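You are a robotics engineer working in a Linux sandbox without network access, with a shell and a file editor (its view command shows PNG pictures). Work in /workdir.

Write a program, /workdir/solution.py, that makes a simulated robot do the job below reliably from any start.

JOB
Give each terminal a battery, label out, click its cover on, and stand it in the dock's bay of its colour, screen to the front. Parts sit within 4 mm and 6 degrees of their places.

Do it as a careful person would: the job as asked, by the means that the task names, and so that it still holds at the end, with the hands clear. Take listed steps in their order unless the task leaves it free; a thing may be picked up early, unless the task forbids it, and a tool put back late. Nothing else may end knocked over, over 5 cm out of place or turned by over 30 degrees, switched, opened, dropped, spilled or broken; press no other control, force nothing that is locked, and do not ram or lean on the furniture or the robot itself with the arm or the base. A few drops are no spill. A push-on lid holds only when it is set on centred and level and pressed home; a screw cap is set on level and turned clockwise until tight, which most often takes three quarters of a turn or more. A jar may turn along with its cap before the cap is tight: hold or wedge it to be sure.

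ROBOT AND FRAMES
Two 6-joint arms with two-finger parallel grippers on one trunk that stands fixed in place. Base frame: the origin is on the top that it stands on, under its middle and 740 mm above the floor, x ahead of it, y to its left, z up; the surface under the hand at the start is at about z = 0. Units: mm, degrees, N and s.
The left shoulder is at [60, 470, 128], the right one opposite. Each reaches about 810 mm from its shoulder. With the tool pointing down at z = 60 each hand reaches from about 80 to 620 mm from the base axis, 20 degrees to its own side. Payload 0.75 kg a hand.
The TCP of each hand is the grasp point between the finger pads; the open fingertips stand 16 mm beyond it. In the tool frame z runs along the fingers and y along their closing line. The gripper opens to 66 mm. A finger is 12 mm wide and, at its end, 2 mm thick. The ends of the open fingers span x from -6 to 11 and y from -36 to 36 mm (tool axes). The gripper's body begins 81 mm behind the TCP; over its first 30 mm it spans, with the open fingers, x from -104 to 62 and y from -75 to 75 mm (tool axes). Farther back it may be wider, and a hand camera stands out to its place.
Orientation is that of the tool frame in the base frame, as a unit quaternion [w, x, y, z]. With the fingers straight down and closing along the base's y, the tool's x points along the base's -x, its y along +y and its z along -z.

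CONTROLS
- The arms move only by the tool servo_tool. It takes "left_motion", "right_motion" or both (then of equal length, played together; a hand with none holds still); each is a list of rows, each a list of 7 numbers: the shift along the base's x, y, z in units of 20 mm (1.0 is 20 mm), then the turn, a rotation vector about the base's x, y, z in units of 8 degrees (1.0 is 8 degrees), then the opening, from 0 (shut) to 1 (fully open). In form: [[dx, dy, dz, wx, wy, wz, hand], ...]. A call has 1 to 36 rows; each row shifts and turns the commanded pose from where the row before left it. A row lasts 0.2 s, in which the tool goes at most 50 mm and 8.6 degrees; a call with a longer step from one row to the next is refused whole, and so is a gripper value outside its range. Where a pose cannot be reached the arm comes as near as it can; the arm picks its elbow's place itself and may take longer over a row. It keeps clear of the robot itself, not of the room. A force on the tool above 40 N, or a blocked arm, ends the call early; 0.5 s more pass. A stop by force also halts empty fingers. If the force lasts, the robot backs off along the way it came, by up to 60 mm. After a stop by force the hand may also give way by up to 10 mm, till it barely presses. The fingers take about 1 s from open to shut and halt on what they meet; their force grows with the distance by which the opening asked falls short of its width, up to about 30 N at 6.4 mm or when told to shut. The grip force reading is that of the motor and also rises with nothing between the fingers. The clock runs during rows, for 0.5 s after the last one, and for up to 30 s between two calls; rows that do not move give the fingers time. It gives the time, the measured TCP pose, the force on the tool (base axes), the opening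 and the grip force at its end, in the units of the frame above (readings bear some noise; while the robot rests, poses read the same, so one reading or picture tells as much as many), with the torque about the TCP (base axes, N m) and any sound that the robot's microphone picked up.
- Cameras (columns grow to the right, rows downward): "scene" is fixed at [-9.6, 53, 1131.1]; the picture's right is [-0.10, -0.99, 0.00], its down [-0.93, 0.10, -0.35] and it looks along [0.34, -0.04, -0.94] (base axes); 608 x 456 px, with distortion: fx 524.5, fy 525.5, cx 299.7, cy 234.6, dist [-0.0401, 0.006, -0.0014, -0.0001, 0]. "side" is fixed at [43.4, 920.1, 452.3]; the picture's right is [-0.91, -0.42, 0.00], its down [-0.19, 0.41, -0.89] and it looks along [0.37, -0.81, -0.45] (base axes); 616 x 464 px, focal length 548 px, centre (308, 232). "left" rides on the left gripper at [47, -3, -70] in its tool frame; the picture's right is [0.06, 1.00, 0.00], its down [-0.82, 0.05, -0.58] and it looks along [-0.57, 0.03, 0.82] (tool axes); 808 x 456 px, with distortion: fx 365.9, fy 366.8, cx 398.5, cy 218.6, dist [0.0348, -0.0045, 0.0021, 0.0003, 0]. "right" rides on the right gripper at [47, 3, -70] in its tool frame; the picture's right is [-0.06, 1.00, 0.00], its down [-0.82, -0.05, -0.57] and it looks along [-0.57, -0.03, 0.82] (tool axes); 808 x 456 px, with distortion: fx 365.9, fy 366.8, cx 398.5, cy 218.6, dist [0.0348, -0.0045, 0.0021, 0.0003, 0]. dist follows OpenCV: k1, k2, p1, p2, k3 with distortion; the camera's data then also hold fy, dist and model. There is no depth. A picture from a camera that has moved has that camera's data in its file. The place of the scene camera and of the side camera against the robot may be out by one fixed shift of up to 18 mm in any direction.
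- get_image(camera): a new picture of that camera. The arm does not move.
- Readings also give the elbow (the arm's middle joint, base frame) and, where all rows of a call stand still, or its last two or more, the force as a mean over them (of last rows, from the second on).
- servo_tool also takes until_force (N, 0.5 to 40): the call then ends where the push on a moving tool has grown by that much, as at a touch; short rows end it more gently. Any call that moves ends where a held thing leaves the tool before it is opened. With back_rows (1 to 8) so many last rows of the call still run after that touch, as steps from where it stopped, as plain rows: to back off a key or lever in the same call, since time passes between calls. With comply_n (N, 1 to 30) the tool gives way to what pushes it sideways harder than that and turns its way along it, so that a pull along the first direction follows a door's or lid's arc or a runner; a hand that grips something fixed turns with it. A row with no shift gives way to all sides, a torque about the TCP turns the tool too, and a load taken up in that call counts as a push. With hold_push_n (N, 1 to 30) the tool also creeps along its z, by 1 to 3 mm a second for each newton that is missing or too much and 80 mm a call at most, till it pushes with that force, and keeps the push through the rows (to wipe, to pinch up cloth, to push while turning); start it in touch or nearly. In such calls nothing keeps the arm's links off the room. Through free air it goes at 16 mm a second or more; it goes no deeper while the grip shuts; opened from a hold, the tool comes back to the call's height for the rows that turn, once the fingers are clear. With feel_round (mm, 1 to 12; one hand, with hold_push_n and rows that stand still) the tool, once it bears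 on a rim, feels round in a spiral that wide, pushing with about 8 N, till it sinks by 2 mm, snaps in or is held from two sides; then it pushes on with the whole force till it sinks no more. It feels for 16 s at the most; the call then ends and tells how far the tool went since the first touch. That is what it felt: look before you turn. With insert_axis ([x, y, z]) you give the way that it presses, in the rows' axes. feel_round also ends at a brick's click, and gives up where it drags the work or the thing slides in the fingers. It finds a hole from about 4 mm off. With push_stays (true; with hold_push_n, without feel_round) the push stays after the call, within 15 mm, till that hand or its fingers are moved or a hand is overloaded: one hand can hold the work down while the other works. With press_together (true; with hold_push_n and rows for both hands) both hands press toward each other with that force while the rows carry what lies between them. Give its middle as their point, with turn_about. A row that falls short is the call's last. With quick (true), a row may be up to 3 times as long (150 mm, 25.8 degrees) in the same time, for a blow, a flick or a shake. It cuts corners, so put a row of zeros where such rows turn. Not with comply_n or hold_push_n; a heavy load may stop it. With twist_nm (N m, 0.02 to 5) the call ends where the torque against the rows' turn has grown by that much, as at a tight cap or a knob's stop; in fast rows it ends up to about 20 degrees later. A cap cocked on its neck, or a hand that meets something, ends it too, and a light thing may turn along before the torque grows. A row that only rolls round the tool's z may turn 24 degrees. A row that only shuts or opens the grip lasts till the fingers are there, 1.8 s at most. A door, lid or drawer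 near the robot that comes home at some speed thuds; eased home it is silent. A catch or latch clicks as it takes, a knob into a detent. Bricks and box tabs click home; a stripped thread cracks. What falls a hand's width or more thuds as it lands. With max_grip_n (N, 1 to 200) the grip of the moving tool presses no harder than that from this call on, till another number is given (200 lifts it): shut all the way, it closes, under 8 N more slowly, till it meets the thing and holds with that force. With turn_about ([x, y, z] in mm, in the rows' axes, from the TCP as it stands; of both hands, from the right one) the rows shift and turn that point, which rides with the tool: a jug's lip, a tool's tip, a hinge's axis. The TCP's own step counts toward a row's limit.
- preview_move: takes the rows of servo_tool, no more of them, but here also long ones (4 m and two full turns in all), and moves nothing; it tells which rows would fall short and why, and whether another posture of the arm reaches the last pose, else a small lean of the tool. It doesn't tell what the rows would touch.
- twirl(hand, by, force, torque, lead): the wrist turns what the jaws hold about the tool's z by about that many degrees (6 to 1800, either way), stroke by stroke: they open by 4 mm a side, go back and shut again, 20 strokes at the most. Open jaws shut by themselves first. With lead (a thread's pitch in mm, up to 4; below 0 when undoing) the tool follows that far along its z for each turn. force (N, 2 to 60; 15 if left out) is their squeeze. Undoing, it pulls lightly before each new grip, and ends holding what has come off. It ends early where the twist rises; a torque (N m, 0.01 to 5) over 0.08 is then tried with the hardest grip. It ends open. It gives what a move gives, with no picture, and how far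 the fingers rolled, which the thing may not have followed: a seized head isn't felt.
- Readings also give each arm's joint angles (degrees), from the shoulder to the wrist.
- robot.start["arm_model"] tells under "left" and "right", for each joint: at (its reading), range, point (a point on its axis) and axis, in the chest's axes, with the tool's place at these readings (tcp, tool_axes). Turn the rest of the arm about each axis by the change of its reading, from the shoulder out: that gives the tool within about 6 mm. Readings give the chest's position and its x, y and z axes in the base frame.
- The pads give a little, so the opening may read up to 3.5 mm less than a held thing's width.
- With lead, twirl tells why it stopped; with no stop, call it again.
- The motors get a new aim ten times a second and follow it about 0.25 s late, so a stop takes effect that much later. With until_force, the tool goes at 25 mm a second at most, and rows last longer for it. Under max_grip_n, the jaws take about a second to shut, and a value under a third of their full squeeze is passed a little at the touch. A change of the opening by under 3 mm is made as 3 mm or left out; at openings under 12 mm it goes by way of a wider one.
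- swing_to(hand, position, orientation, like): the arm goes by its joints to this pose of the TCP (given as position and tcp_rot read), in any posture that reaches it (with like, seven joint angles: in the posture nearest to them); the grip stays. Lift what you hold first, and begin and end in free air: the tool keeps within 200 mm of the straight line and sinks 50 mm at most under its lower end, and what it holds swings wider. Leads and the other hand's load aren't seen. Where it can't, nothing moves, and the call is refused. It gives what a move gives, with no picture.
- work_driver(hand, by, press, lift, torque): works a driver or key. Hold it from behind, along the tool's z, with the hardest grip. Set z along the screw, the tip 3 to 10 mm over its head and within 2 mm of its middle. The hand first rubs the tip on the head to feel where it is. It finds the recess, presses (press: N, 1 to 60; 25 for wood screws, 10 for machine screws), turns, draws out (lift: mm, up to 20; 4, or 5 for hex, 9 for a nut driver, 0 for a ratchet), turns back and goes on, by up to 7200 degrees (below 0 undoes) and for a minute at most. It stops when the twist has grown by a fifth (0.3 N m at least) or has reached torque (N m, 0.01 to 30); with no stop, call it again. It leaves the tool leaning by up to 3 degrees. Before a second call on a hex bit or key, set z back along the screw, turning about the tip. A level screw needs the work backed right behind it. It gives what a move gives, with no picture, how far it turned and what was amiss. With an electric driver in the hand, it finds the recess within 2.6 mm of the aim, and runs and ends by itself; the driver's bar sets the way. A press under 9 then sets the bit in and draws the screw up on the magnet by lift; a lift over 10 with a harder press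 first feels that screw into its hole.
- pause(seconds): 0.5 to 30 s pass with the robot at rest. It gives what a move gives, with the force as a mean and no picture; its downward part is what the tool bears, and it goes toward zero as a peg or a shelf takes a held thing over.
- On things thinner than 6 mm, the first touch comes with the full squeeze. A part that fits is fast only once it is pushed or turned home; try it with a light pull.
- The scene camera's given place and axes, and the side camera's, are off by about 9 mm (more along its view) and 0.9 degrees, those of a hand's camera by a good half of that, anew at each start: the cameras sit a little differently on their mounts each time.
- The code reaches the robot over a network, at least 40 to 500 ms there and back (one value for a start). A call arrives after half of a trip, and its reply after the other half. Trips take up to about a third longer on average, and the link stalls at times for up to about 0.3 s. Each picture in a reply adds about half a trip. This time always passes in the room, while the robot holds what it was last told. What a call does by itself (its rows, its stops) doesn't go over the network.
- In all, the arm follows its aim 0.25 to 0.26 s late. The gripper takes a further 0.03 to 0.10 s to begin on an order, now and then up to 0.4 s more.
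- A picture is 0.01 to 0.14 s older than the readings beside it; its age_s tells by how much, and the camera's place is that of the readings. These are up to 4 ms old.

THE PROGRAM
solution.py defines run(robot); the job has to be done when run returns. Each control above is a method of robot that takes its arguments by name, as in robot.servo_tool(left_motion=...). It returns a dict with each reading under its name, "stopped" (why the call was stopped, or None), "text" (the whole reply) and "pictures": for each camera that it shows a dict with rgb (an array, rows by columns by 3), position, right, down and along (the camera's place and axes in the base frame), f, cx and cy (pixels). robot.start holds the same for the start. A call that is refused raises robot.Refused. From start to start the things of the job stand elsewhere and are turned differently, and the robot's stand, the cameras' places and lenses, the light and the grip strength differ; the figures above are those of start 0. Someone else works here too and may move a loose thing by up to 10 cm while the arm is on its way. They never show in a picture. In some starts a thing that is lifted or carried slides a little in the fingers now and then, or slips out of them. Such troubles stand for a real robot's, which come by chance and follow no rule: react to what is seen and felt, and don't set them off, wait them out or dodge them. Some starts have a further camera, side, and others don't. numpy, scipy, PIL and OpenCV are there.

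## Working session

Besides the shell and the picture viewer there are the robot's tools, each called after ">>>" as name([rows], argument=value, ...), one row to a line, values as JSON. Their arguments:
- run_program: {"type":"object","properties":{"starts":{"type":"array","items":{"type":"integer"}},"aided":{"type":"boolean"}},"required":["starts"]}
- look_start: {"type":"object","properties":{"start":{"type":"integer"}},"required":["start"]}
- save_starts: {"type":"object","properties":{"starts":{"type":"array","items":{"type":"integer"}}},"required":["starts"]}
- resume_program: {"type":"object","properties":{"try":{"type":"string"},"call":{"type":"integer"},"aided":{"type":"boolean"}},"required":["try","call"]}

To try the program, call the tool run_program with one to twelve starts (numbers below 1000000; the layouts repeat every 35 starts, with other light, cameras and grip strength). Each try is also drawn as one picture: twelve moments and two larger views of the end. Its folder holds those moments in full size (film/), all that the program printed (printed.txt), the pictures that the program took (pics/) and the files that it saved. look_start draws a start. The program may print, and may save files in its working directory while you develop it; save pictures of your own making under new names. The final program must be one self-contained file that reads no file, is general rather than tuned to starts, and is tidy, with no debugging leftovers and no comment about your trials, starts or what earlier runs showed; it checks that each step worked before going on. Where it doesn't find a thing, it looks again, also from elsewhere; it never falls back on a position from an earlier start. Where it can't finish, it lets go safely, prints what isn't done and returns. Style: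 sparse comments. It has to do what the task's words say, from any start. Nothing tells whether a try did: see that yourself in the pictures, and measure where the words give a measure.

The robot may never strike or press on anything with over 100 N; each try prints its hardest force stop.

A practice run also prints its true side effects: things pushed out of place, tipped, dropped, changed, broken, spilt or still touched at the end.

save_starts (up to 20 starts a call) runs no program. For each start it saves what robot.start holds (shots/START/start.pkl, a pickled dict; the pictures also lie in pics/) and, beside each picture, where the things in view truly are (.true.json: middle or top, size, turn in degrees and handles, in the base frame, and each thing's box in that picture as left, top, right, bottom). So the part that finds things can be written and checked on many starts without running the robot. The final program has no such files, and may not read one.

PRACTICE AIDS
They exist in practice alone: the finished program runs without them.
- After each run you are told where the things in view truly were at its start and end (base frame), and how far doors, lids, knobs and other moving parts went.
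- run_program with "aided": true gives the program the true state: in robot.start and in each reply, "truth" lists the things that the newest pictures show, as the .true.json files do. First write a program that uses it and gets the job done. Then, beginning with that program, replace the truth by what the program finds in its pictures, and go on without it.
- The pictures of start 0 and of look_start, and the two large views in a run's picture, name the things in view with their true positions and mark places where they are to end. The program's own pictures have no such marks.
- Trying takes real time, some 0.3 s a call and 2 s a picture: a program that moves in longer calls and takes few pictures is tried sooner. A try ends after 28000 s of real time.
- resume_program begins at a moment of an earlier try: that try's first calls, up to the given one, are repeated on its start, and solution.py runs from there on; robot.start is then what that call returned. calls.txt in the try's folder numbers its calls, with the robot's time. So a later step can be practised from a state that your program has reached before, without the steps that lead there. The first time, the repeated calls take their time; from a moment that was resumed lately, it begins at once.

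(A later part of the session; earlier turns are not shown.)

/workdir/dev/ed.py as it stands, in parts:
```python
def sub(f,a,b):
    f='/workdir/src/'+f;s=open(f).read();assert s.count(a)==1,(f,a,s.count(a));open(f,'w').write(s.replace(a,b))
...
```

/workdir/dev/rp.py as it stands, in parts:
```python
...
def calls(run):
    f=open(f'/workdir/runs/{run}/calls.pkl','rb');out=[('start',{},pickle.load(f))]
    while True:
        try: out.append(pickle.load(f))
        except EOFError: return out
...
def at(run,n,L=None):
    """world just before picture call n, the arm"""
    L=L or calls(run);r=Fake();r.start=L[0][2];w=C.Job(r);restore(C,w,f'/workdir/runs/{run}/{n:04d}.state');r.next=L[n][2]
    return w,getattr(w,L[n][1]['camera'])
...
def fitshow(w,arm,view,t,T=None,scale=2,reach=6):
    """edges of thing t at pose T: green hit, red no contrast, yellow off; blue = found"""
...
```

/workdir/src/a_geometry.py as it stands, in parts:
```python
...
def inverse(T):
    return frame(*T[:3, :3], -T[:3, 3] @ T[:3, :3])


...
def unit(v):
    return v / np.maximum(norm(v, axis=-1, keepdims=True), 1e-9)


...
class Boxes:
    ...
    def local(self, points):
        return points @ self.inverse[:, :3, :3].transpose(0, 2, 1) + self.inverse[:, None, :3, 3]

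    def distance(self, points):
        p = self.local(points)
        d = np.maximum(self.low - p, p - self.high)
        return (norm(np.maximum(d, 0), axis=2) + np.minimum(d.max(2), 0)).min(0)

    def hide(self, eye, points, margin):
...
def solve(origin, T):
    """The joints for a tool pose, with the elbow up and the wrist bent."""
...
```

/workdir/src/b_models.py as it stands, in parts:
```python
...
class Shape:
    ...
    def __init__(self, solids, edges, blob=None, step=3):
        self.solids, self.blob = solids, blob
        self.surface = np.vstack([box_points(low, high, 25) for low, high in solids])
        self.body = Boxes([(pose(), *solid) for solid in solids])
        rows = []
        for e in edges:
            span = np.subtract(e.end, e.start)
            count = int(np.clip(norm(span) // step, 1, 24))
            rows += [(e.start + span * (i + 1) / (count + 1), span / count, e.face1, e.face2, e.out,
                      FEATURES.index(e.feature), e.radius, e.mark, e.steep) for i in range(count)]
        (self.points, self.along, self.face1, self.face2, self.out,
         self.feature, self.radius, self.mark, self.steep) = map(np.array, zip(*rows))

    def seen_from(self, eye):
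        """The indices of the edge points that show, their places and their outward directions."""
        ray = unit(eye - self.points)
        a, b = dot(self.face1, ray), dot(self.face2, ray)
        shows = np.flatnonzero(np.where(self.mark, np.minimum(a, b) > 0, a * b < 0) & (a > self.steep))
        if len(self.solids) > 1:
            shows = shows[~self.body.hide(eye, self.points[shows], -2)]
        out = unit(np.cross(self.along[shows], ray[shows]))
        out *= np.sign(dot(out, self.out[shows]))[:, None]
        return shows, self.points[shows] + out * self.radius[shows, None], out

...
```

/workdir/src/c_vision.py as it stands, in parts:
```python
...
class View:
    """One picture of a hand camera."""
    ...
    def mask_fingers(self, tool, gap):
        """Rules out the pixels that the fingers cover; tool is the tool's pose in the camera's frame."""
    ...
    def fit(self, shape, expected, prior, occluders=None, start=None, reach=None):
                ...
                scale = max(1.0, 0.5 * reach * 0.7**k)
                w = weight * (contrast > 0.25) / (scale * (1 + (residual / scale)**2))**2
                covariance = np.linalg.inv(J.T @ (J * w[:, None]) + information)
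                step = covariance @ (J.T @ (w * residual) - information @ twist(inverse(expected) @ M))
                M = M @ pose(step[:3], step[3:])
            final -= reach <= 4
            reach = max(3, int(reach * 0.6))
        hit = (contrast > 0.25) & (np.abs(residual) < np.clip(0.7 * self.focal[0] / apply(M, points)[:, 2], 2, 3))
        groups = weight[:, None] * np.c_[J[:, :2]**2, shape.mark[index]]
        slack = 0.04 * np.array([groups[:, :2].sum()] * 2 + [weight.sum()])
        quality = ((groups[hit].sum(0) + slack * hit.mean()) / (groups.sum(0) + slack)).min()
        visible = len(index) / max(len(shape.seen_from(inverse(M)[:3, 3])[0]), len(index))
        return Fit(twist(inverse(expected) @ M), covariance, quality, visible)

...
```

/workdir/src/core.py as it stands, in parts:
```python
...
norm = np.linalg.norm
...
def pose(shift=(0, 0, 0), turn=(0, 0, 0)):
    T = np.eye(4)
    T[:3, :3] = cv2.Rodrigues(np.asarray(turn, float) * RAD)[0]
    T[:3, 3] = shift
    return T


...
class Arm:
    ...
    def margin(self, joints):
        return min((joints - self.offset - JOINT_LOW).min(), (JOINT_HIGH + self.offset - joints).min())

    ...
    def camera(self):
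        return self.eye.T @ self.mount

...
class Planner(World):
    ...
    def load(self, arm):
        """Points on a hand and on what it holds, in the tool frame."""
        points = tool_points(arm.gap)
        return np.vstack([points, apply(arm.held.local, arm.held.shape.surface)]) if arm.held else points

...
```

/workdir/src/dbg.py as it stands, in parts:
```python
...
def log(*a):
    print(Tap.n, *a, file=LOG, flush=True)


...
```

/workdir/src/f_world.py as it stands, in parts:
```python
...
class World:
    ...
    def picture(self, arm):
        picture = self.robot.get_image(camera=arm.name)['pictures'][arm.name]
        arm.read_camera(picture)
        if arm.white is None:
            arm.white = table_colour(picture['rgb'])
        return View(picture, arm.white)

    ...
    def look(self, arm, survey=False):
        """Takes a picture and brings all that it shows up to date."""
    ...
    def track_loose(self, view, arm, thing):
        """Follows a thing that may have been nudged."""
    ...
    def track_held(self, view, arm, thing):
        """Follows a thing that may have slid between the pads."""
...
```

```bash
cd /workdir; cat src/h_job.py
```

```text
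# ---------------------------------------------------------------- skills

class Skills(Planner):
    def check(self, arm, stopped):
        if stopped:
            raise Setback(f'the {arm.name} arm was stopped')

    def travel(self, arm, goal):
        self.check(arm, arm.follow(self.route(arm, goal)))

    def slide(self, arm, goal, **options):
        self.check(arm, arm.line(goal, **options))

    def parked(self, arm):
        return norm(arm.miss(self.home(arm))[0]) < 30

    def park(self, arm):
        if not self.parked(arm):
            self.travel(arm, self.home(arm))

    def confirm(self, arm, *things):
        self.look(arm)
        for thing in things:
            if not thing.seen:
                if not thing.parent and thing is not self.dock:
                    thing.lose()
                raise Setback(f'the {thing.name} is not where it was')

    def align(self, arm, goal, things, across, along, axis=Z):
        """Goes to the tool pose goal() until a picture agrees, across and along an axis."""
        for attempt in range(10):
            shift, turn = arm.miss(goal())
            if norm(np.cross(shift, axis)) > 20 or turn > 15:
                raise Setback(f'the {things[0].name} has moved')
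            self.slide(arm, goal(), speed=15)
            self.confirm(arm, *things)
            shift, turn = arm.miss(goal())
            log('  align', shift, '%.1f' % turn)
            if max(norm(np.cross(shift, axis)) / across, abs(shift @ axis) / along, turn / 1.2) < 1 + 0.1 * attempt:
                return
        raise Setback(f'the {arm.name} arm does not settle')

    def clasp(self, arm, thing):
        """Shuts the fingers on a thing, which centres it between them."""
        local = inverse(arm.T) @ thing.T
        across = local[:3, np.abs(local[1, :3]).argmax()]
        local[:3, :3] = pose(turn=np.cross(across, Y) * np.sign(across[1]) / RAD)[:3, :3] @ local[:3, :3]
        span = apply(local, thing.shape.surface)[:, 1]
        local[1, 3] -= (span.min() + span.max()) / 2
        self.check(arm, arm.grip(0))
        log('clasp', thing.name, arm.gap)
        if not -4.5 < arm.gap - np.ptp(span) < 2:
            raise Setback(f'the grip on the {thing.name} failed')
        thing.assume(arm.T @ local, (0.4, 1, 1, 1, 0.5, 0.5), arm)
        arm.held = thing

    def release(self, arm, T, sigma):
        thing, arm.held = arm.held, None
        thing.assume(T, sigma)
        self.check(arm, arm.grip(arm.gap + 9.5))

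    def pick(self, thing, grasp):
        arm = grasp.arm

        def over(height):
            return above(thing.T, height) @ grasp.local

        log('pick', thing.name, arm.name, twist(thing.T), twist(grasp.local))
        self.park(self.other(arm))
        arm.opening = grasp.gap / FULL_GAP
        self.travel(arm, over(HOVER))
        self.confirm(arm, thing)
        top = apply(thing.T, thing.shape.surface)[:, 2].max()
        clear = min(top - apply(over(0), FINGERTIP)[2] + 6, 38)
        self.align(arm, lambda: over(clear), [thing], 2.5, 4)
        self.align(arm, lambda: over(0), [thing], 1.8, 1.3)
        self.clasp(arm, thing)
        self.slide(arm, over(35))
        self.confirm(arm, thing)
        log('held', twist(thing.local @ grasp.local))

    def put_down(self, arm, T):
        thing = arm.held
        log('put', thing.name, twist(T))
        self.park(self.other(arm))
        self.travel(arm, raised(T, 30) @ inverse(thing.local))
        self.look(arm)
        self.slide(arm, raised(T, 6) @ inverse(thing.local), speed=12)
        self.look(arm)
        arm.line(raised(T, -0.5) @ inverse(thing.local), speed=4, free=False)
        self.release(arm, thing.T, ON_TABLE)
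        thing.assume(thing.settled(), JUST_PLACED)
        self.slide(arm, arm.T @ pose(-HOVER * Z) if abs(T[2, 0]) > 0.3 else raised(arm.T, HOVER))
        self.confirm(arm, thing)

    def slide_clear(self, thing):
        """Slides a thing under the fingertips to where it can be taken."""
        (arm, local, gap), T = self.drag(thing)
        log('drag', thing.name, arm.name, twist(thing.T), twist(T), twist(local))
        self.park(self.other(arm))
        arm.opening = gap / FULL_GAP
        self.travel(arm, raised(thing.T @ local, HOVER))
        self.confirm(arm, thing)
        self.align(arm, lambda: raised(thing.T @ local, 5), [thing], 3, 2)
        thing.assume(T, ON_TABLE)
        thing.lose()
        self.check(arm, arm.wipe(raised(T @ local, 5), 5))
        arm.opening = 1.0

    def lower_onto(self, arm, terminal, seat, clear, depth):
        """Sets the held part down over its seat, as far as `depth`, trying again if it catches."""
        part = arm.held

        def over(height):
            return raised(terminal.T @ seat, height) @ inverse(part.local)

        self.travel(arm, over(clear + 30))
        self.slide(arm, over(clear + 9), speed=15)
        self.look(arm)
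        for _ in range(4):
            self.align(arm, lambda: over(clear), [terminal, part], 0.8, 2)
            self.slide(arm, over(depth), speed=4, free=False)
            terminal.doubt(0.3 * NUDGE)
            self.confirm(arm, terminal, part)
            offset = twist(inverse(terminal.T @ seat) @ part.T)
            log('  lowered', offset, arm.reply[f'{arm.name}_contact_force'])
            if offset[2] < depth + 3 and norm(offset[:2]) < 2.2:
                return
            self.slide(arm, raised(arm.T, clear + 4 - offset[2]), speed=8)
        raise Setback(f'the {part.name} does not go on the {terminal.name}')

    def attach(self, part, terminal, seat):
        """Makes a part that sits in its place one with the terminal; False if it does not sit there."""
        offset = twist(inverse(terminal.T @ seat) @ part.T)
        if norm(offset[:3]) > 3 or norm(offset[3:]) > 4.5:
            return False
        log('seated', part.name, offset)
        self.things.remove(part)
        terminal.stage += 1
        terminal.shape = terminal_shape(terminal.colour, terminal.stage)
        return True

    def leave_on(self, arm, terminal, seat):
        part = arm.held
        self.release(arm, terminal.T @ seat, (2, 2, 2, 3, 3, 3))
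        self.slide(arm, raised(arm.T, 20))
        terminal.doubt(NUDGE)
        self.confirm(arm, terminal, part)
        if not self.attach(part, terminal, seat):
            raise Setback(f'the {part.name} does not sit in its place')
        self.slide(arm, raised(arm.T, 20))

    def seat_battery(self, arm, terminal):
        tips = apply(inverse(arm.held.local), FINGERTIP)[2]
        self.lower_onto(arm, terminal, BATTERY_SEAT, 15, np.clip(15.5 - tips, 2, 7))
        self.leave_on(arm, terminal, BATTERY_SEAT)

    def click_cover(self, arm, terminal):
        seat = COVER_SEAT @ pose(turn=180 * Z * (arm.held.local[0, 1] < 0))
        clicks = arm.clicks
        self.lower_onto(arm, terminal, seat, 9, 0.5)
        rest = arm.aim
        for force in (14, 20, 26, 32):
            self.check(arm, arm.push(rest, -force * Z))
            log('press', force, arm.reply[f'{arm.name}_contact_force'], arm.T[:3, 3])
            if arm.clicks > clicks:
                break
        else:
            raise Setback('the cover did not click')
        self.check(arm, arm.push(rest, 0 * Z))
        self.leave_on(arm, terminal, seat)

    def hand_over(self, giver, receiver):
        terminal = giver.held
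        T = self.handover_pose(terminal, giver, receiver)
        log('handover', twist(T))
        self.travel(giver, T @ inverse(terminal.local))
        receiver.opening = 1.0

        def behind(distance):
            return terminal.T @ DOCKING_GRASP @ pose(-distance * Z)

        self.travel(receiver, behind(80))
        self.confirm(receiver, terminal)
        axis = receiver.T[:3, 2]
        self.align(receiver, lambda: behind(40), [terminal], 2.5, 4, axis)
        self.align(receiver, lambda: behind(0), [terminal], 1.8, 2, axis)
        self.clasp(receiver, terminal)
        giver.held = None
        self.check(giver, giver.grip(FULL_GAP))
        self.slide(giver, giver.T @ pose(-70 * Z))
        self.confirm(receiver, terminal)
        log('held', twist(terminal.local @ DOCKING_GRASP))

    def bay_offset(self, terminal):
        return twist(inverse(self.in_bay(terminal)) @ terminal.T)

    def docked(self, terminal):
        if terminal.stage < 2 or terminal.parent or not terminal.known:
            return False
        offset = self.bay_offset(terminal)
        return abs(offset[1]) < 5 and norm(offset[:3]) < 9 and norm(offset[3:]) < 8

    def stand_in_bay(self, arm):
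        terminal = arm.held

        def over(height):
            return self.in_bay(terminal, height) @ inverse(terminal.local)

        def sinks_to(height):
            self.slide(arm, over(height), speed=5, free=False)
            self.confirm(arm, self.dock, terminal)
            log('bay', height, self.bay_offset(terminal), arm.reply[f'{arm.name}_contact_force'])
            return self.bay_offset(terminal)[1] < height + 5

        self.park(self.other(arm))
        self.travel(arm, over(62))
        self.confirm(arm, self.dock, terminal)
        self.align(arm, lambda: over(47), [self.dock, terminal], 4, 5)
        for _ in range(4):
            self.align(arm, lambda: over(36), [self.dock, terminal], 1.2, 3)
            if sinks_to(20) and sinks_to(-1):
                break
            self.slide(arm, raised(arm.T, 40 - self.bay_offset(terminal)[1]), speed=8)
        else:
            raise Setback(f'the {terminal.name} does not go into its bay')
        self.release(arm, self.in_bay(terminal), (1, 2, 1, 1.5, 1.5, 1.5))
        self.slide(arm, arm.T @ pose(-70 * Z))
        self.confirm(arm, self.dock, terminal)
        log('docked', self.bay_offset(terminal))
        if not self.docked(terminal):
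            raise Setback(f'the {terminal.name} does not stand in its bay')


# ---------------------------------------------------------------- the job

# Views of the table, as arguments of over_table.
DOCK_VIEWS = ((48, 310, 290, -8, 0), (62, 300, 290, -5, -30), (35, 300, 310, -5, 35), (50, 260, 330, 10, 0))
TABLE_VIEWS = ((45, 220, 280, -20, 0), (60, 280, 280, -20, -45), (60, 280, 280, -20, -90), (30, 280, 280, -20, 0),
               (15, 340, 280, -20, 45), (75, 220, 280, 0, -45), (0, 220, 280, 15, 90))
# The steps that a terminal may take, a failed one counting twice.
PATIENCE = 24


class Job(Skills):
    upset = False

    def lost(self):
        return [thing for thing in self.things if not thing.known]

    def loose(self):
        return [t for t in self.things if t.known and t is not self.dock and not t.parent and not self.docked(t)]

    def view_from(self, arm, T):
        self.travel(arm, T)
        self.look(arm, survey=True)

    def survey(self):
        for arm in self.arms:
            self.park(arm)
        for arm in self.arms:
            for view in DOCK_VIEWS:
                self.view_from(arm, over_table(arm.side, *view))
                if arm.has_seen_dock:
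                    break
            self.park(arm)
        for i, view in enumerate(TABLE_VIEWS):
            if i < 4 or self.lost():
                for arm in self.arms:
                    self.view_from(arm, over_table(arm.side, *view))

    def look_round(self, thing):
        """Looks at a thing's place from several sides, till two views agree on how it lies."""
        sightings = 0
        for arm, T in self.viewpoints(thing.T[:3, 3] * [1, 1, 0]):
            self.park(self.other(arm))
            self.view_from(arm, T)
            if thing.seen is False:
                thing.lose()
            sightings = sightings + bool(thing.seen) if thing.known else 0
            if sightings == 2:
                break
        if thing.known:
            log('found', thing.name, twist(thing.T), thing.roll, thing.awry())
            thing.astray = False
            if not thing.awry():
                thing.assume(thing.settled(), JUST_PLACED)

    def find_lost(self):
        """Looks where each lost thing was last, and then over the whole table."""
        for thing in self.lost():
            if thing.astray:
                self.look_round(thing)
        if self.lost():
            self.survey()
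        for thing in self.things:
            if thing.known and thing.astray:
                self.look_round(thing)
        for part, terminal in product(self.loose(), self.loose()):
            if (part.kind, terminal.kind, terminal.stage) == ('battery', 'terminal', 0):
                self.attach(part, terminal, BATTERY_SEAT)

    def relocate(self, thing, near, suits=lambda T: True):
        if not self.grasp(thing, thing.T):
            self.slide_clear(thing)
            return self.find_lost()
        for T in self.free_places(thing, near):
            if (thing.roll % 180 or suits(T)) and (grasp := self.grasp(thing, thing.T, later=[T])):
                self.pick(thing, grasp)
                return self.put_down(grasp.arm, T)
        raise Setback(f'no place for the {thing.name}')

    def fit_part(self, terminal):
        kind, seat, fit = (('battery', BATTERY_SEAT, self.seat_battery), ('cover', COVER_SEAT, self.click_cover))[terminal.stage]
        parts = sorted((t for t in self.loose() if t.kind == kind), key=lambda t: norm((t.T - self.dock.T)[:2, 3]))
        if not parts:
            raise Setback(f'no {kind} is to be seen')

        def grasp_for(part, T):
            return self.grasp(part, T, self.arms[::-1], least_tilt=-12, later=[raised(terminal.T @ seat, 5)])

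        for part in parts:
            if grasp := grasp_for(part, part.T):
                self.pick(part, grasp)
                return fit(grasp.arm, terminal)
        self.relocate(parts[0], STORE_SPOT * [1, -1], lambda T: grasp_for(parts[0], T))

    def deliver(self, terminal):
        """Takes a finished terminal to its bay, but first moves what would then be shut in."""
        docked = [(self.in_bay(terminal), *solid) for solid in terminal.shape.solids]
        for thing in self.loose():
            if thing is not terminal and self.grasp(thing, thing.T) and not self.grasp(thing, thing.T, extra=docked):
                return self.relocate(thing, STORE_SPOT * np.sign([1, thing.T[1, 3]]),
                                     lambda T: self.grasp(thing, T, extra=docked))
        grasp = self.docking_grasp(terminal)
        if self.can_take(terminal, grasp, terminal.T, 1.5):
            self.pick(terminal, grasp)
        else:
            self.pick(terminal, Grasp(self.other(grasp.arm), BACK_GRASP, FULL_GAP))
            self.hand_over(self.other(grasp.arm), grasp.arm)
        self.stand_in_bay(grasp.arm)

    def advance(self, terminal):
        if self.docked(terminal):
            return
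        if not terminal.known or not self.dock.known:
            raise Setback(f'the {terminal.name} or its bay is not to be seen')
        awry = [t for t in self.loose() if t.awry() and not (t is terminal and t.stage == 2 and self.workable(t, t.T))]
        thing = max(awry, key=lambda t: apply(t.T, t.shape.surface)[:, 2].mean(), default=terminal)
        if thing is not terminal:
            self.relocate(thing, thing.T[:2, 3])
        elif terminal.roll == 180 and terminal.stage < 2:
            raise Setback(f'the {terminal.name} lies on its back')
        elif awry or not self.workable(terminal, terminal.T):
            self.relocate(terminal, WORK_SPOT, lambda T: self.workable(terminal, T, spare=5))
        elif terminal.stage < 2:
            self.fit_part(terminal)
        else:
            self.deliver(terminal)

    def back_off(self, arm):
        goal = raised(arm.T, 45) if arm.held else arm.T @ pose(-60 * Z)
        boxes, points = Boxes(self.boxes(arm, [arm.held])), self.load(arm)
        now, then = (self.clearance(arm, arm.solve(T), boxes, points) for T in (arm.T, goal))
        if not self.parked(arm) and arm.margin(arm.solve(goal)) > -5 and then > min(now, 20) - 3:
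            arm.line(goal, speed=12)

    def recover(self):
        """Frees the hands, finds what has gone astray and puts down what is still held."""
        for arm in self.arms:
            arm.grip(0 if arm.held else arm.gap + 8)
            if arm.held and arm.gap < 8:
                arm.held.lose()
                arm.held = None
        for arm in sorted(self.arms, key=lambda arm: bool(arm.held)):
            self.back_off(arm)
            arm.opening = float(not arm.held)
        self.find_lost()
        for arm in self.arms:
            if thing := arm.held:
                hold = Grasp(arm, inverse(thing.local), FULL_GAP)
                places = (T for T in self.free_places(thing, arm.T[:2, 3]) if self.can_take(thing, hold, T, 5))
                if (T := next(places, None)) is None:
                    raise Setback(f'no place to put the {thing.name} down')
                self.put_down(arm, T)

    def attempt(self, step, *arguments):
        try:
            if self.upset:
                self.recover()
            self.upset = False
            step(*arguments)
        except Setback as setback:
            print(setback)
            self.upset = True
        return not self.upset

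    def finish(self):
        for arm in self.arms:
            self.park(arm)

    def work(self):
        self.attempt(self.survey)
        effort = dict.fromkeys(self.terminals, 0)
        while waiting := [t for t in self.terminals if not self.docked(t) and effort[t] < PATIENCE]:
            terminal = min(waiting, key=lambda t: (-t.stage, norm(t.T[:2, 3] - WORK_SPOT)))
            effort[terminal] += 1 if self.attempt(self.advance, terminal) else 2
        any(self.attempt(self.finish) for _ in range(3))
        for terminal in self.terminals:
            if not self.docked(terminal):
                missing = ('has no battery, has no cover and ', 'has no cover and ', '')[terminal.stage]
                print(f'Not done: the {terminal.name} {missing}is not in its bay.')


def run(robot):
    Job(robot).work()
```

```bash
cd /workdir; cat src/dbg.py src/x_slip.py src/build.sh; cat tmp/nw.py tmp/replay.py dev/sb.sh dev/lg.sh dev/rp.py
```

```text
# ================================================================ dev harness
import pickle, sys, time, traceback
sys.path.insert(0, '/workdir/dev')
from draw import overlay
np.set_printoptions(precision=1, suppress=True, linewidth=200)
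_C = type('C', (), dict(inverse=staticmethod(inverse)))
LOG = open('log.txt', 'w')


def log(*a):
    print(Tap.n, *a, file=LOG, flush=True)


class Tap:
    n = 0

    def __init__(s, robot):
        s.robot, s.start, s.Refused, s.record = robot, robot.start, robot.Refused, open('calls.pkl', 'wb')
        pickle.dump(s.start, s.record)
        s.truth = s.start.get('truth')

    def __getattr__(s, name):
        def call(**k):
            r = getattr(s.robot, name)(**k)
            Tap.n += 1
            s.truth = r.get('truth', s.truth)
            pickle.dump((name, k, r), s.record)
            s.record.flush()
            odd = {a: b for a, b in r.items() if not a.startswith(('left', 'right', 'chest', 'time_s', 'pictures', 'truth', 'text', 'stop', 'taken')) and b != 'snap'}
            if r.get('stopped') or odd:
                log('REPLY', r.get('stopped'), odd)
            return r
        return call


def snapshot(w):
    r = w.robot
    w.robot = w.left.robot = w.right.robot = None
    import io
    b = io.BytesIO()
    pickle.dump({'P': w.filter.P.astype(np.float32), 'bays': w.bays,
                 'arms': [{k: v for k, v in vars(a).items() if k not in ('filter', 'eye', 'held', 'reply', 'frames')} | {'eye': a.eye.local, 'held': w.things.index(a.held) if a.held else None} for a in w.arms],
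                 'things': [{k: v for k, v in vars(t).items() if k not in ('filter', 'shape', 'parent')} | {'parent': t.parent and t.parent.name} for t in w.things]}, b)
    w.robot = w.left.robot = w.right.robot = r
    open(f'{Tap.n + 1:04d}.state', 'wb').write(b.getvalue())


def resumed(robot, run, n):
    from st import restore
    j = Job(robot)
    restore(type('C', (), dict(terminal_shape=staticmethod(terminal_shape))), j, f'/workdir/runs/{run}/{n:04d}.state')
    return j


_look = World.look


def look(self, arm, *a, **k):
    snapshot(self)
    t0 = time.process_time()
    view = _look(self, arm, *a, **k)
    log('look', arm.name[0], ''.join({True: '+', False: 'x', None: '.'}[t.seen] if t.known else '_' for t in self.things), '%.1fs' % (time.process_time() - t0))
    cv2.imwrite(f'{Tap.n:04d}.jpg', overlay(_C, self, arm, view), [cv2.IMWRITE_JPEG_QUALITY, 85])
    return view


World.look = look
_init = Setback.__init__
LIMIT = 6


def _count(s, m):
    global LIMIT
    log('SETBACK', m)
    _init(s, m)
    LIMIT -= 1
    if LIMIT < 0:
        raise RuntimeError('too many: ' + m)


Setback.__init__ = _count
_run = run


def run(robot):
    t0 = time.time()
    try:
        (main if 'main' in globals() else _run)(Tap(robot))
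    except Exception:
        log(traceback.format_exc()); print(traceback.format_exc().strip().split('\n')[-1])
    print('calls', Tap.n, 'wall %.0f cpu %.0f' % (time.time() - t0, time.process_time()))


# ---- forced slips
LIMIT = 16
_travel, _align = Skills.travel, Skills.align


def main(robot):
    rng = np.random.default_rng(int(abs(robot.start['left_position'][0] * 10) + abs(robot.start['right_position'][1] * 1000)))
    left = [4]

    def chance(arm, p_part, p_low, p_high):
        t = arm.held
        if not t or left[0] <= 0:
            return False
        p = p_part if t.kind != 'terminal' else p_low if t.stage < 2 else p_high
        return rng.random() < p

    def drop(arm):
        left[0] -= 1
        log('SLIP', arm.held.name, arm.held.stage, twist(arm.held.T))
        arm.grip(66)
        arm.grip(0)
        raise Setback('slip')

    def travel(self, arm, goal):
        if chance(arm, 0.2, 0.2, 0.33):
            route = self.route(arm, goal)
            q = np.vstack([np.linspace(a, b, int(np.abs(b - a).max() / 3) + 2)[1:] for a, b in zip([arm.joints] + route, route)])
            k = int(rng.integers(0, len(q)))
            ends = [r for r in route if any(np.allclose(r, x) for x in q[:k])]
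            arm.follow(ends + [q[k]])
            drop(arm)
        _travel(self, arm, goal)

    def align(self, arm, *a):
        _align(self, arm, *a)
        if chance(arm, 0.05, 0, 0.04):
            drop(arm)

    Skills.travel, Skills.align = travel, align
    Job(robot).work()
#!/bin/bash
# build.sh [extra files...]: core.py = all parts; solution.py = core + extras
cd /workdir/src; cat [a-h]_*.py > core.py; cat core.py "$@" > ../solution.py
from rp import *
import re
ims=[];fit=C.View.fit
for run in sys.argv[1:]:
    L=calls(run);last=None
    for l in open(f'/workdir/runs/{run}/log.txt'):
        m=re.match(r'(\d+) SETBACK the (.*) is not where',l)
        if not m: continue
        n=int(m[1]);w,arm=at(run,n,L);ts=[t for t in w.things if t.name==m[2] and t.known]
        t=min(ts,key=lambda t:np.linalg.norm((t.T-arm.T)[:3,3]));T0=t.T.copy();qs=[]
        def f(s,shape,exp,*a,**k):
            r=fit(s,shape,exp,*a,**k)
            if shape is t.shape and np.linalg.norm((arm.camera@exp-T0)[:3,3])<6: qs.append('%.2f/%.1f'%(r.quality,r.visible) if r else '-')
            return r
        C.View.fit=f;v=w.look(arm);C.View.fit=fit;print(run,n,t.name,t.stage,'held' if t.parent else t.roll,t.seen,qs[:3])
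        if not t.seen and (last is None or np.linalg.norm((T0-last)[:3,3])>10):
            im=cv2.resize(fitshow(w,arm,v,t,T0,1),None,fx=.6,fy=.6);cv2.putText(im,f'{run[4:]} {n}',(4,16),0,.6,(0,255,255));ims.append(im);last=T0
ims+=[ims[0]*0]*(-len(ims)%3)
cv2.imwrite('/workdir/tmp/m.png',np.vstack([np.hstack(ims[i:i+3]) for i in range(0,len(ims),3)]))
from rp import *
for run in sys.argv[1:]:
    L=calls(run);lg=[l.split() for l in open(f'/workdir/runs/{run}/log.txt') if ' look ' in l];d=[];tot=0
    for l in lg:
        n=int(l[0])
        if '_' in l[3] or n<40: continue
        w,arm=at(run,n,L);w.look(arm);m=marks(w);tot+=1
        if m!=l[3]: d.append(f'{n}{l[2]} {l[3][:5]}>{m[:5]}')
    print(run,tot,d)
#!/bin/bash
# sb.sh RUN [before] [after]: setbacks of one run
grep -v -e "REPLY None" -e " sag " /workdir/runs/$1/log.txt 2>/dev/null | grep -B${2:-4} -A${3:-1} SETBACK | cut -c1-${W:-150} | head -${N:-50}
#!/bin/bash
# lg.sh RUN from to [exclude]: log lines between two calls
grep -v -e "REPLY None" -e " sag " -e "${4:-zzzz}" /workdir/runs/$1/log.txt 2>/dev/null | awk -v a=$2 -v b=$3 '$1>=a && $1<=b' | cut -c1-${W:-150} | head -${N:-50}
import sys,pickle,time,os;sys.path[:0]=['/workdir/src','/workdir/dev']
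import core as C,numpy as np,cv2
from draw import overlay
np.set_printoptions(precision=1,suppress=True,linewidth=200)
class Fake:
    def get_image(s,camera): return s.next
def calls(run):
    f=open(f'/workdir/runs/{run}/calls.pkl','rb');out=[('start',{},pickle.load(f))]
    while True:
        try: out.append(pickle.load(f))
        except EOFError: return out
from st import restore
def at(run,n,L=None):
    """world just before picture call n, the arm"""
    L=L or calls(run);r=Fake();r.start=L[0][2];w=C.Job(r);restore(C,w,f'/workdir/runs/{run}/{n:04d}.state');r.next=L[n][2]
    return w,getattr(w,L[n][1]['camera'])
def survey(run,each=None):
    L=calls(run);r=Fake();r.start=L[0][2];w=C.Job(r)
    for n,(name,k,rep) in enumerate(L):
        if name=='servo_tool':
            for a in w.arms: a.read(rep)
        elif name=='get_image':
            r.next=rep;w.n=n;arm=getattr(w,k['camera']);v=w.look(arm,survey=True)
            if each: each(w,arm,v,n)
    return w
def marks(w): return ''.join({True:'+',False:'x',None:'.'}[t.seen] if t.known else '_' for t in w.things)
def fitshow(w,arm,view,t,T=None,scale=2,reach=6):
    """edges of thing t at pose T: green hit, red no contrast, yellow off; blue = found"""
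    M=C.inverse(arm.camera)@(t.T if T is None else T)
    i,pts,px,nm,al=view.edge_points(t.shape,M,w.occluders(arm,t));off,con=view.find_edges(t.shape.feature[i],px,nm,al,reach)
    im=cv2.resize(np.clip(view.rgb*1.3,0,255).astype(np.uint8)[...,::-1],None,fx=scale,fy=scale)
    for p,n,o,c in zip(px,nm,off,con):
        P=lambda q:tuple(((q+.5)*scale).astype(int))
        cv2.circle(im,P(p),2,(0,0,255) if c<.25 else (0,255,255) if abs(o)>2 else (0,255,0),-1)
        if c>=.25 and abs(o)>2: cv2.circle(im,P(p+o*n),1,(255,80,0),-1)
    return im
```

```bash
cd /workdir; ls runs | tail -14; cat > tmp/one.py <<'E'
from rp import *
ims=[]
for a in sys.argv[1:]:
    run,n,name=a.split(':');n=int(n);w,arm=at(run,n)
    ts=[t for t in w.things if t.name.startswith(name) and t.known]
    t=min(ts,key=lambda t:np.linalg.norm((t.T-arm.T)[:3,3]))
    fit=C.View.fit;got=[]
    def f(s,shape,exp,*a,**k):
        r=fit(s,shape,exp,*a,**k)
        if shape is t.shape and r and np.linalg.norm((arm.camera@exp-t.T)[:3,3])<6: got.append((arm.camera@exp@C.pose(r.shift[:3],r.shift[3:]),r));print(a,r.shift,'%.2f'%r.quality)
        return r
    C.View.fit=f;v=w.look(arm);C.View.fit=fit
    ims.append(fitshow(w,arm,v,t,got[0][0],1.5))
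cv2.imwrite('/workdir/tmp/m.png',np.vstack(ims))
E
./py tmp/one.py 025_start69:131:green 025_start36:182:red
```

```text
024_start37
024_start43
025_start0
025_start1
025_start13
025_start16
025_start2
025_start22
025_start25
025_start29
025_start3
025_start36
025_start69
025_start7
(array([[ 0.2,  0. , -0.1, -0. , -0. , -0. ],
       [ 0. ,  0.2,  0. ,  0. ,  0. , -0. ],
       [-0.1,  0. ,  0.3,  0. ,  0. ,  0. ],
       [-0. ,  0. ,  0. ,  0.1,  0. ,  0. ],
       [-0. ,  0. ,  0. ,  0. ,  0.1,  0. ],
       [-0. , -0. ,  0. ,  0. ,  0. ,  0. ]]), <core.Boxes object at 0x7f57424a1160>, None, None) [ 0.  -0.1  0.3  0.2  0.   0.1] 0.58
(array([[16.2,  0. , -0.1, -0. , -0. , -0. ],
       [ 0. , 16.2,  0. ,  0. ,  0. , -0. ],
       [-0.1,  0. ,  0.3,  0. ,  0. ,  0. ],
       [-0. ,  0. ,  0. ,  0.1,  0. ,  0. ],
       [-0. ,  0. ,  0. ,  0. ,  0.1,  0. ],
       [-0. , -0. ,  0. ,  0. ,  0. ,  9. ]]), <core.Boxes object at 0x7f5726d196d0>, None, None) [-0.  -0.2  0.3  0.2  0.   0.1] 0.57
(array([[ 0.1,  0. , -0. ,  0. , -0. ,  0. ],
       [ 0. ,  0.2, -0. ,  0. , -0. , -0. ],
       [-0. , -0. ,  0.2, -0. ,  0. ,  0. ],
       [ 0. ,  0. , -0. ,  0.1, -0. ,  0. ],
       [-0. , -0. ,  0. , -0. ,  0.1, -0. ],
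       [ 0. , -0. ,  0. ,  0. , -0. ,  0. ]]), <core.Boxes object at 0x7f5726d89010>, None, None) [ 0.2 -0.1 -0.2  0.  -0.   0. ] 0.41
(array([[16.1,  0. , -0. ,  0. , -0. ,  0. ],
       [ 0. , 16.2, -0. ,  0. , -0. , -0. ],
       [-0. , -0. ,  0.2, -0. ,  0. ,  0. ],
       [ 0. ,  0. , -0. ,  0.1, -0. ,  0. ],
       [-0. , -0. ,  0. , -0. ,  0.1, -0. ],
       [ 0. , -0. ,  0. ,  0. , -0. ,  9. ]]), <core.Boxes object at 0x7f5726d88e30>, None, None) [ 0.2 -0.1 -0.3  0.  -0.   0. ] 0.41
(array([[22500.7,    -0. ,    -0.1,     0. ,    -0. ,    -0. ],
       [   -0. , 22501.4,    -0. ,     0. ,    -0. ,     0.1],
       [   -0.1,    -0. ,     0.3,    -0. ,     0. ,     0. ],
       [    0. ,     0. ,    -0. ,     0.1,    -0. ,     0. ],
       [   -0. ,    -0. ,     0. ,    -0. ,     0.1,     0. ],
       [   -0. ,     0.1,     0. ,     0. ,     0. ,  3600.1]]), <core.Boxes object at 0x7f5726d8a930>) [-1.1  1.2 -0.2  0.  -0.   3.4] 0.41
(array([[22500.7,    -0. ,     0.1,     0. ,    -0. ,     0. ],
       [   -0. , 22501.4,     0. ,     0. ,    -0. ,    -0.1],
       [    0.1,     0. ,     0.3,     0. ,    -0. ,     0. ],
       [    0. ,     0. ,     0. ,     0.1,    -0. ,    -0. ],
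       [   -0. ,    -0. ,    -0. ,    -0. ,     0.1,    -0. ],
       [    0. ,    -0.1,     0. ,    -0. ,    -0. ,  3600.1]]), <core.Boxes object at 0x7f5726d88d10>) [ 1.1 -1.3 -0.2 -0.   0.1  3.4] 0.25
```

View /workdir/tmp/m.png

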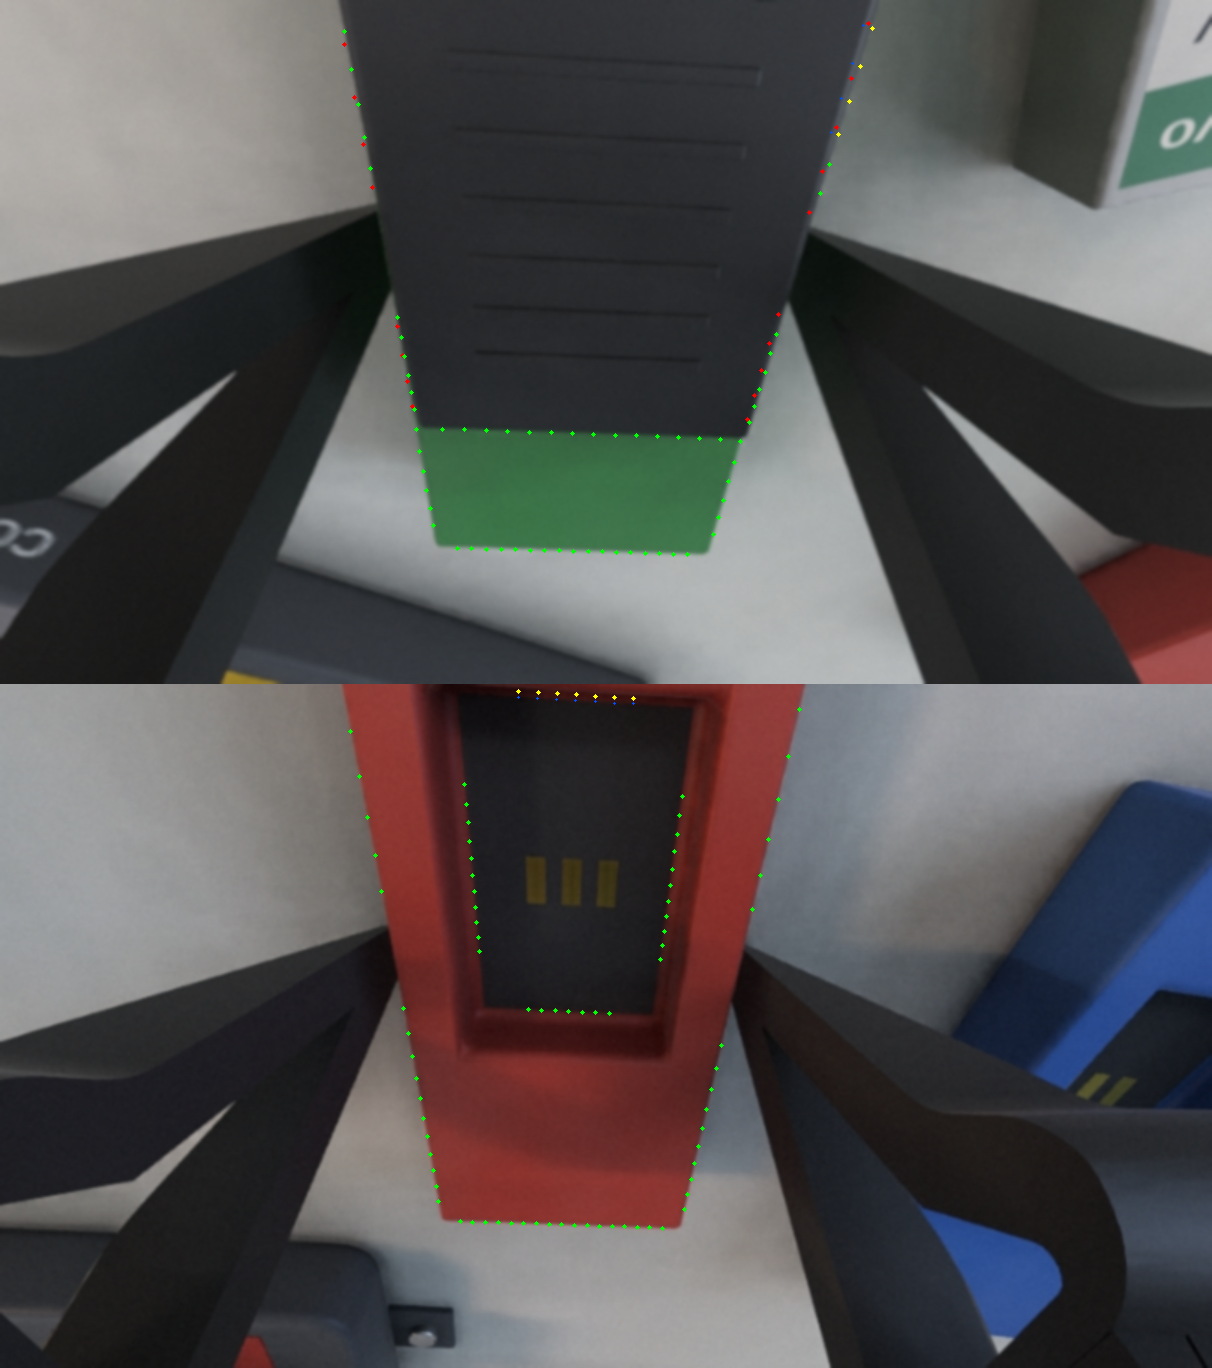

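```bash
cd /workdir; cat dev/ed.py; cat > tmp/e.py <<'E'
import sys;sys.path.insert(0,'/workdir/dev')
from ed import *
sub('a_geometry.py','''    def distance(self, points):
        p = self.local(points)
        d = np.maximum(self.low - p, p - self.high)
        return (norm(np.maximum(d, 0), axis=2) + np.minimum(d.max(2), 0)).min(0)
''','''    def distances(self, points):
        p = self.local(points)
        d = np.maximum(self.low - p, p - self.high)
        return norm(np.maximum(d, 0), axis=2) + np.minimum(d.max(2), 0)

    def distance(self, points):
        return self.distances(points).min(0)
''')
sub('b_models.py','''         self.feature, self.radius, self.mark, self.steep) = map(np.array, zip(*rows))
''','''         self.feature, self.radius, self.mark, self.steep) = map(np.array, zip(*rows))
        self.margin = np.where(self.body.distances(self.points) < 2, -2, 1.5)[..., None]
''')
sub('b_models.py','self.body.hide(eye, self.points[shows], -2)','self.body.hide(eye, self.points[shows], self.margin[:, shows])')
sub('c_vision.py','np.c_[J[:, :2]**2, shape.mark[index]]','np.c_[unit(J[:, :2])**2, shape.mark[index]]')
sub('c_vision.py','''        slack = 0.04 * np.array([groups[:, :2].sum()] * 2 + [weight.sum()])
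''','''        slack = 0.04 * weight.sum()
''')
E
python3 tmp/e.py; src/build.sh dbg.py; cat > tmp/qs.py <<'E'
# tracking qualities over whole runs
from rp import *
from multiprocessing import Pool
def one(run):
    L=calls(run);lg=[l.split() for l in open(f'/workdir/runs/{run}/log.txt') if ' look ' in l];out=[]
    fit=C.View.fit
    for l in lg:
        n=int(l[0])
        if n<40: continue
        try: w,arm=at(run,n,L)
        except Exception as e: continue
        v=w.picture(arm);v.mask_fingers(C.inverse(arm.camera)@arm.T,arm.gap)
        for k,t in enumerate(w.things):
            if not t.known: continue
            got=[]
            def f(s,shape,exp,prior,*a,**kk):
                r=fit(s,shape,exp,prior,*a,**kk)
                if r: got.append((r.quality,r.shift@np.linalg.solve(prior,r.shift)))
                return r
            C.View.fit=f
            s=w.track_held(v,arm,t) if t.parent else w.track_loose(v,arm,t)
            C.View.fit=fit
            if got and s is not None:
                ok=[q for q,g in got if g<C.GATE]
                out.append((run,n,k,t.name,t.stage,bool(t.parent),s,max(ok+[0]),l[3][k],np.linalg.norm((t.T-arm.T)[:3,3])))
    return out
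if __name__=='__main__':
    R=sum(Pool(4).map(one,sys.argv[1:]),[])
    pickle.dump(R,open('/workdir/tmp/qs.pkl','wb'))
    q=np.array([r[7] for r in R]);print(np.histogram(q,np.arange(0,1.01,.1))[0])
    q=np.array([r[7] for r in R if r[9]<100]);print(np.histogram(q,np.arange(0,1.01,.1))[0])
E
nproc; time ./py tmp/qs.py $(ls runs | grep ^025)
```

```text
def sub(f,a,b):
    f='/workdir/src/'+f;s=open(f).read();assert s.count(a)==1,(f,a,s.count(a));open(f,'w').write(s.replace(a,b))
def between(f,a,b,new):
    """replace from marker a up to (not including) marker b"""
    f='/workdir/src/'+f;s=open(f).read();assert s.count(a)==1,(f,a,s.count(a));i=s.index(a);j=s.index(b,i+1) if b else len(s);open(f,'w').write(s[:i]+new+s[j:])
2
[  12    4    6   28   28  599  185  102  185 7562]
[   2    2    0   14    5  551   54   35   69 3361]
real	3m32.327s
user	6m34.027s
sys	0m14.884s
```

```bash
cd /workdir; cat > tmp/qs2.py <<'E'
import pickle,collections,sys
R=pickle.load(open('/workdir/tmp/qs.pkl','rb'))
lo,hi=map(float,sys.argv[1:3])
c=collections.defaultdict(list)
for r in R:
    if lo<=r[7]<hi: c[(r[3].split()[-1],r[4],r[5],r[8])].append(f'{r[0][9:]}:{r[1]}:{r[3][:2]}={r[7]:.2f}')
for k,v in sorted(c.items()): print(k,len(v),v[::max(1,len(v)//6)][:8])
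E
./py tmp/qs2.py 0 0.6
```

```text
('battery', 0, False, '+') 1 ['3:357:ba=0.08']
('battery', 0, False, 'x') 1 ['0:482:ba=0.00']
('cover', 0, False, '+') 4 ['13:513:co=0.41', '22:246:co=0.03', '22:355:co=0.52', '22:364:co=0.52']
('cover', 0, False, 'x') 14 ['13:504:co=0.21', '22:223:co=0.00', '22:232:co=0.00', '22:254:co=0.29', '22:336:co=0.38', '22:361:co=0.41', '22:492:co=0.36']
('cover', 0, True, '+') 1 ['36:80:co=0.51']
('terminal', 0, False, 'x') 42 ['2:325:re=0.40', '22:211:bl=0.43', '22:248:gr=0.44', '22:314:gr=0.44', '22:474:gr=0.43', '22:711:gr=0.36']
('terminal', 2, False, '+') 18 ['0:228:gr=0.41', '0:234:gr=0.34', '0:255:gr=0.39', '13:609:bl=0.58', '2:601:bl=0.18', '36:354:re=0.59']
('terminal', 2, False, 'x') 21 ['0:1002:gr=0.15', '13:588:bl=0.47', '2:529:bl=0.36', '69:517:gr=0.51', '69:523:gr=0.58', '69:549:gr=0.56', '69:556:gr=0.51']
('terminal', 2, True, '+') 574 ['0:148:gr=0.55', '0:922:bl=0.55', '16:131:gr=0.55', '29:273:re=0.55', '3:826:ye=0.54', '69:237:gr=0.53', '7:603:ye=0.55']
('terminal', 2, True, 'x') 1 ['2:632:bl=0.57']
```

```bash
cd /workdir; sed -i 's/def f(s,shape,exp,\*a,\*\*k):/def f(s,shape,exp,*aa,**k):/; s/r=fit(s,shape,exp,\*a,\*\*k)/r=fit(s,shape,exp,*aa,**k)/; s/t,got\[0\]\[0\],1.5)/t,got[0][0],float(os.environ.get("S",1.5)))/' tmp/one.py; S=1.5 ./py tmp/one.py 025_start0:148:green 025_start0:228:green
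```

```text
025_start0:148:green [ 0.6 -0.2  0.1 -1.1  0.1  0.1] 0.55
025_start0:148:green [ 0.6 -0.2  0.4 -1.7  0.1  0.1] 0.55
025_start0:148:green [ 0.6 -0.2  0.4 -1.7  0.2  0.1] 0.55
025_start0:228:green [ 0.2  0.2 -0.1 -0.  -0.2  0.1] 0.41
025_start0:228:green [ 0.4  0.4 -0.1  0.  -0.1  0.1] 0.41
```

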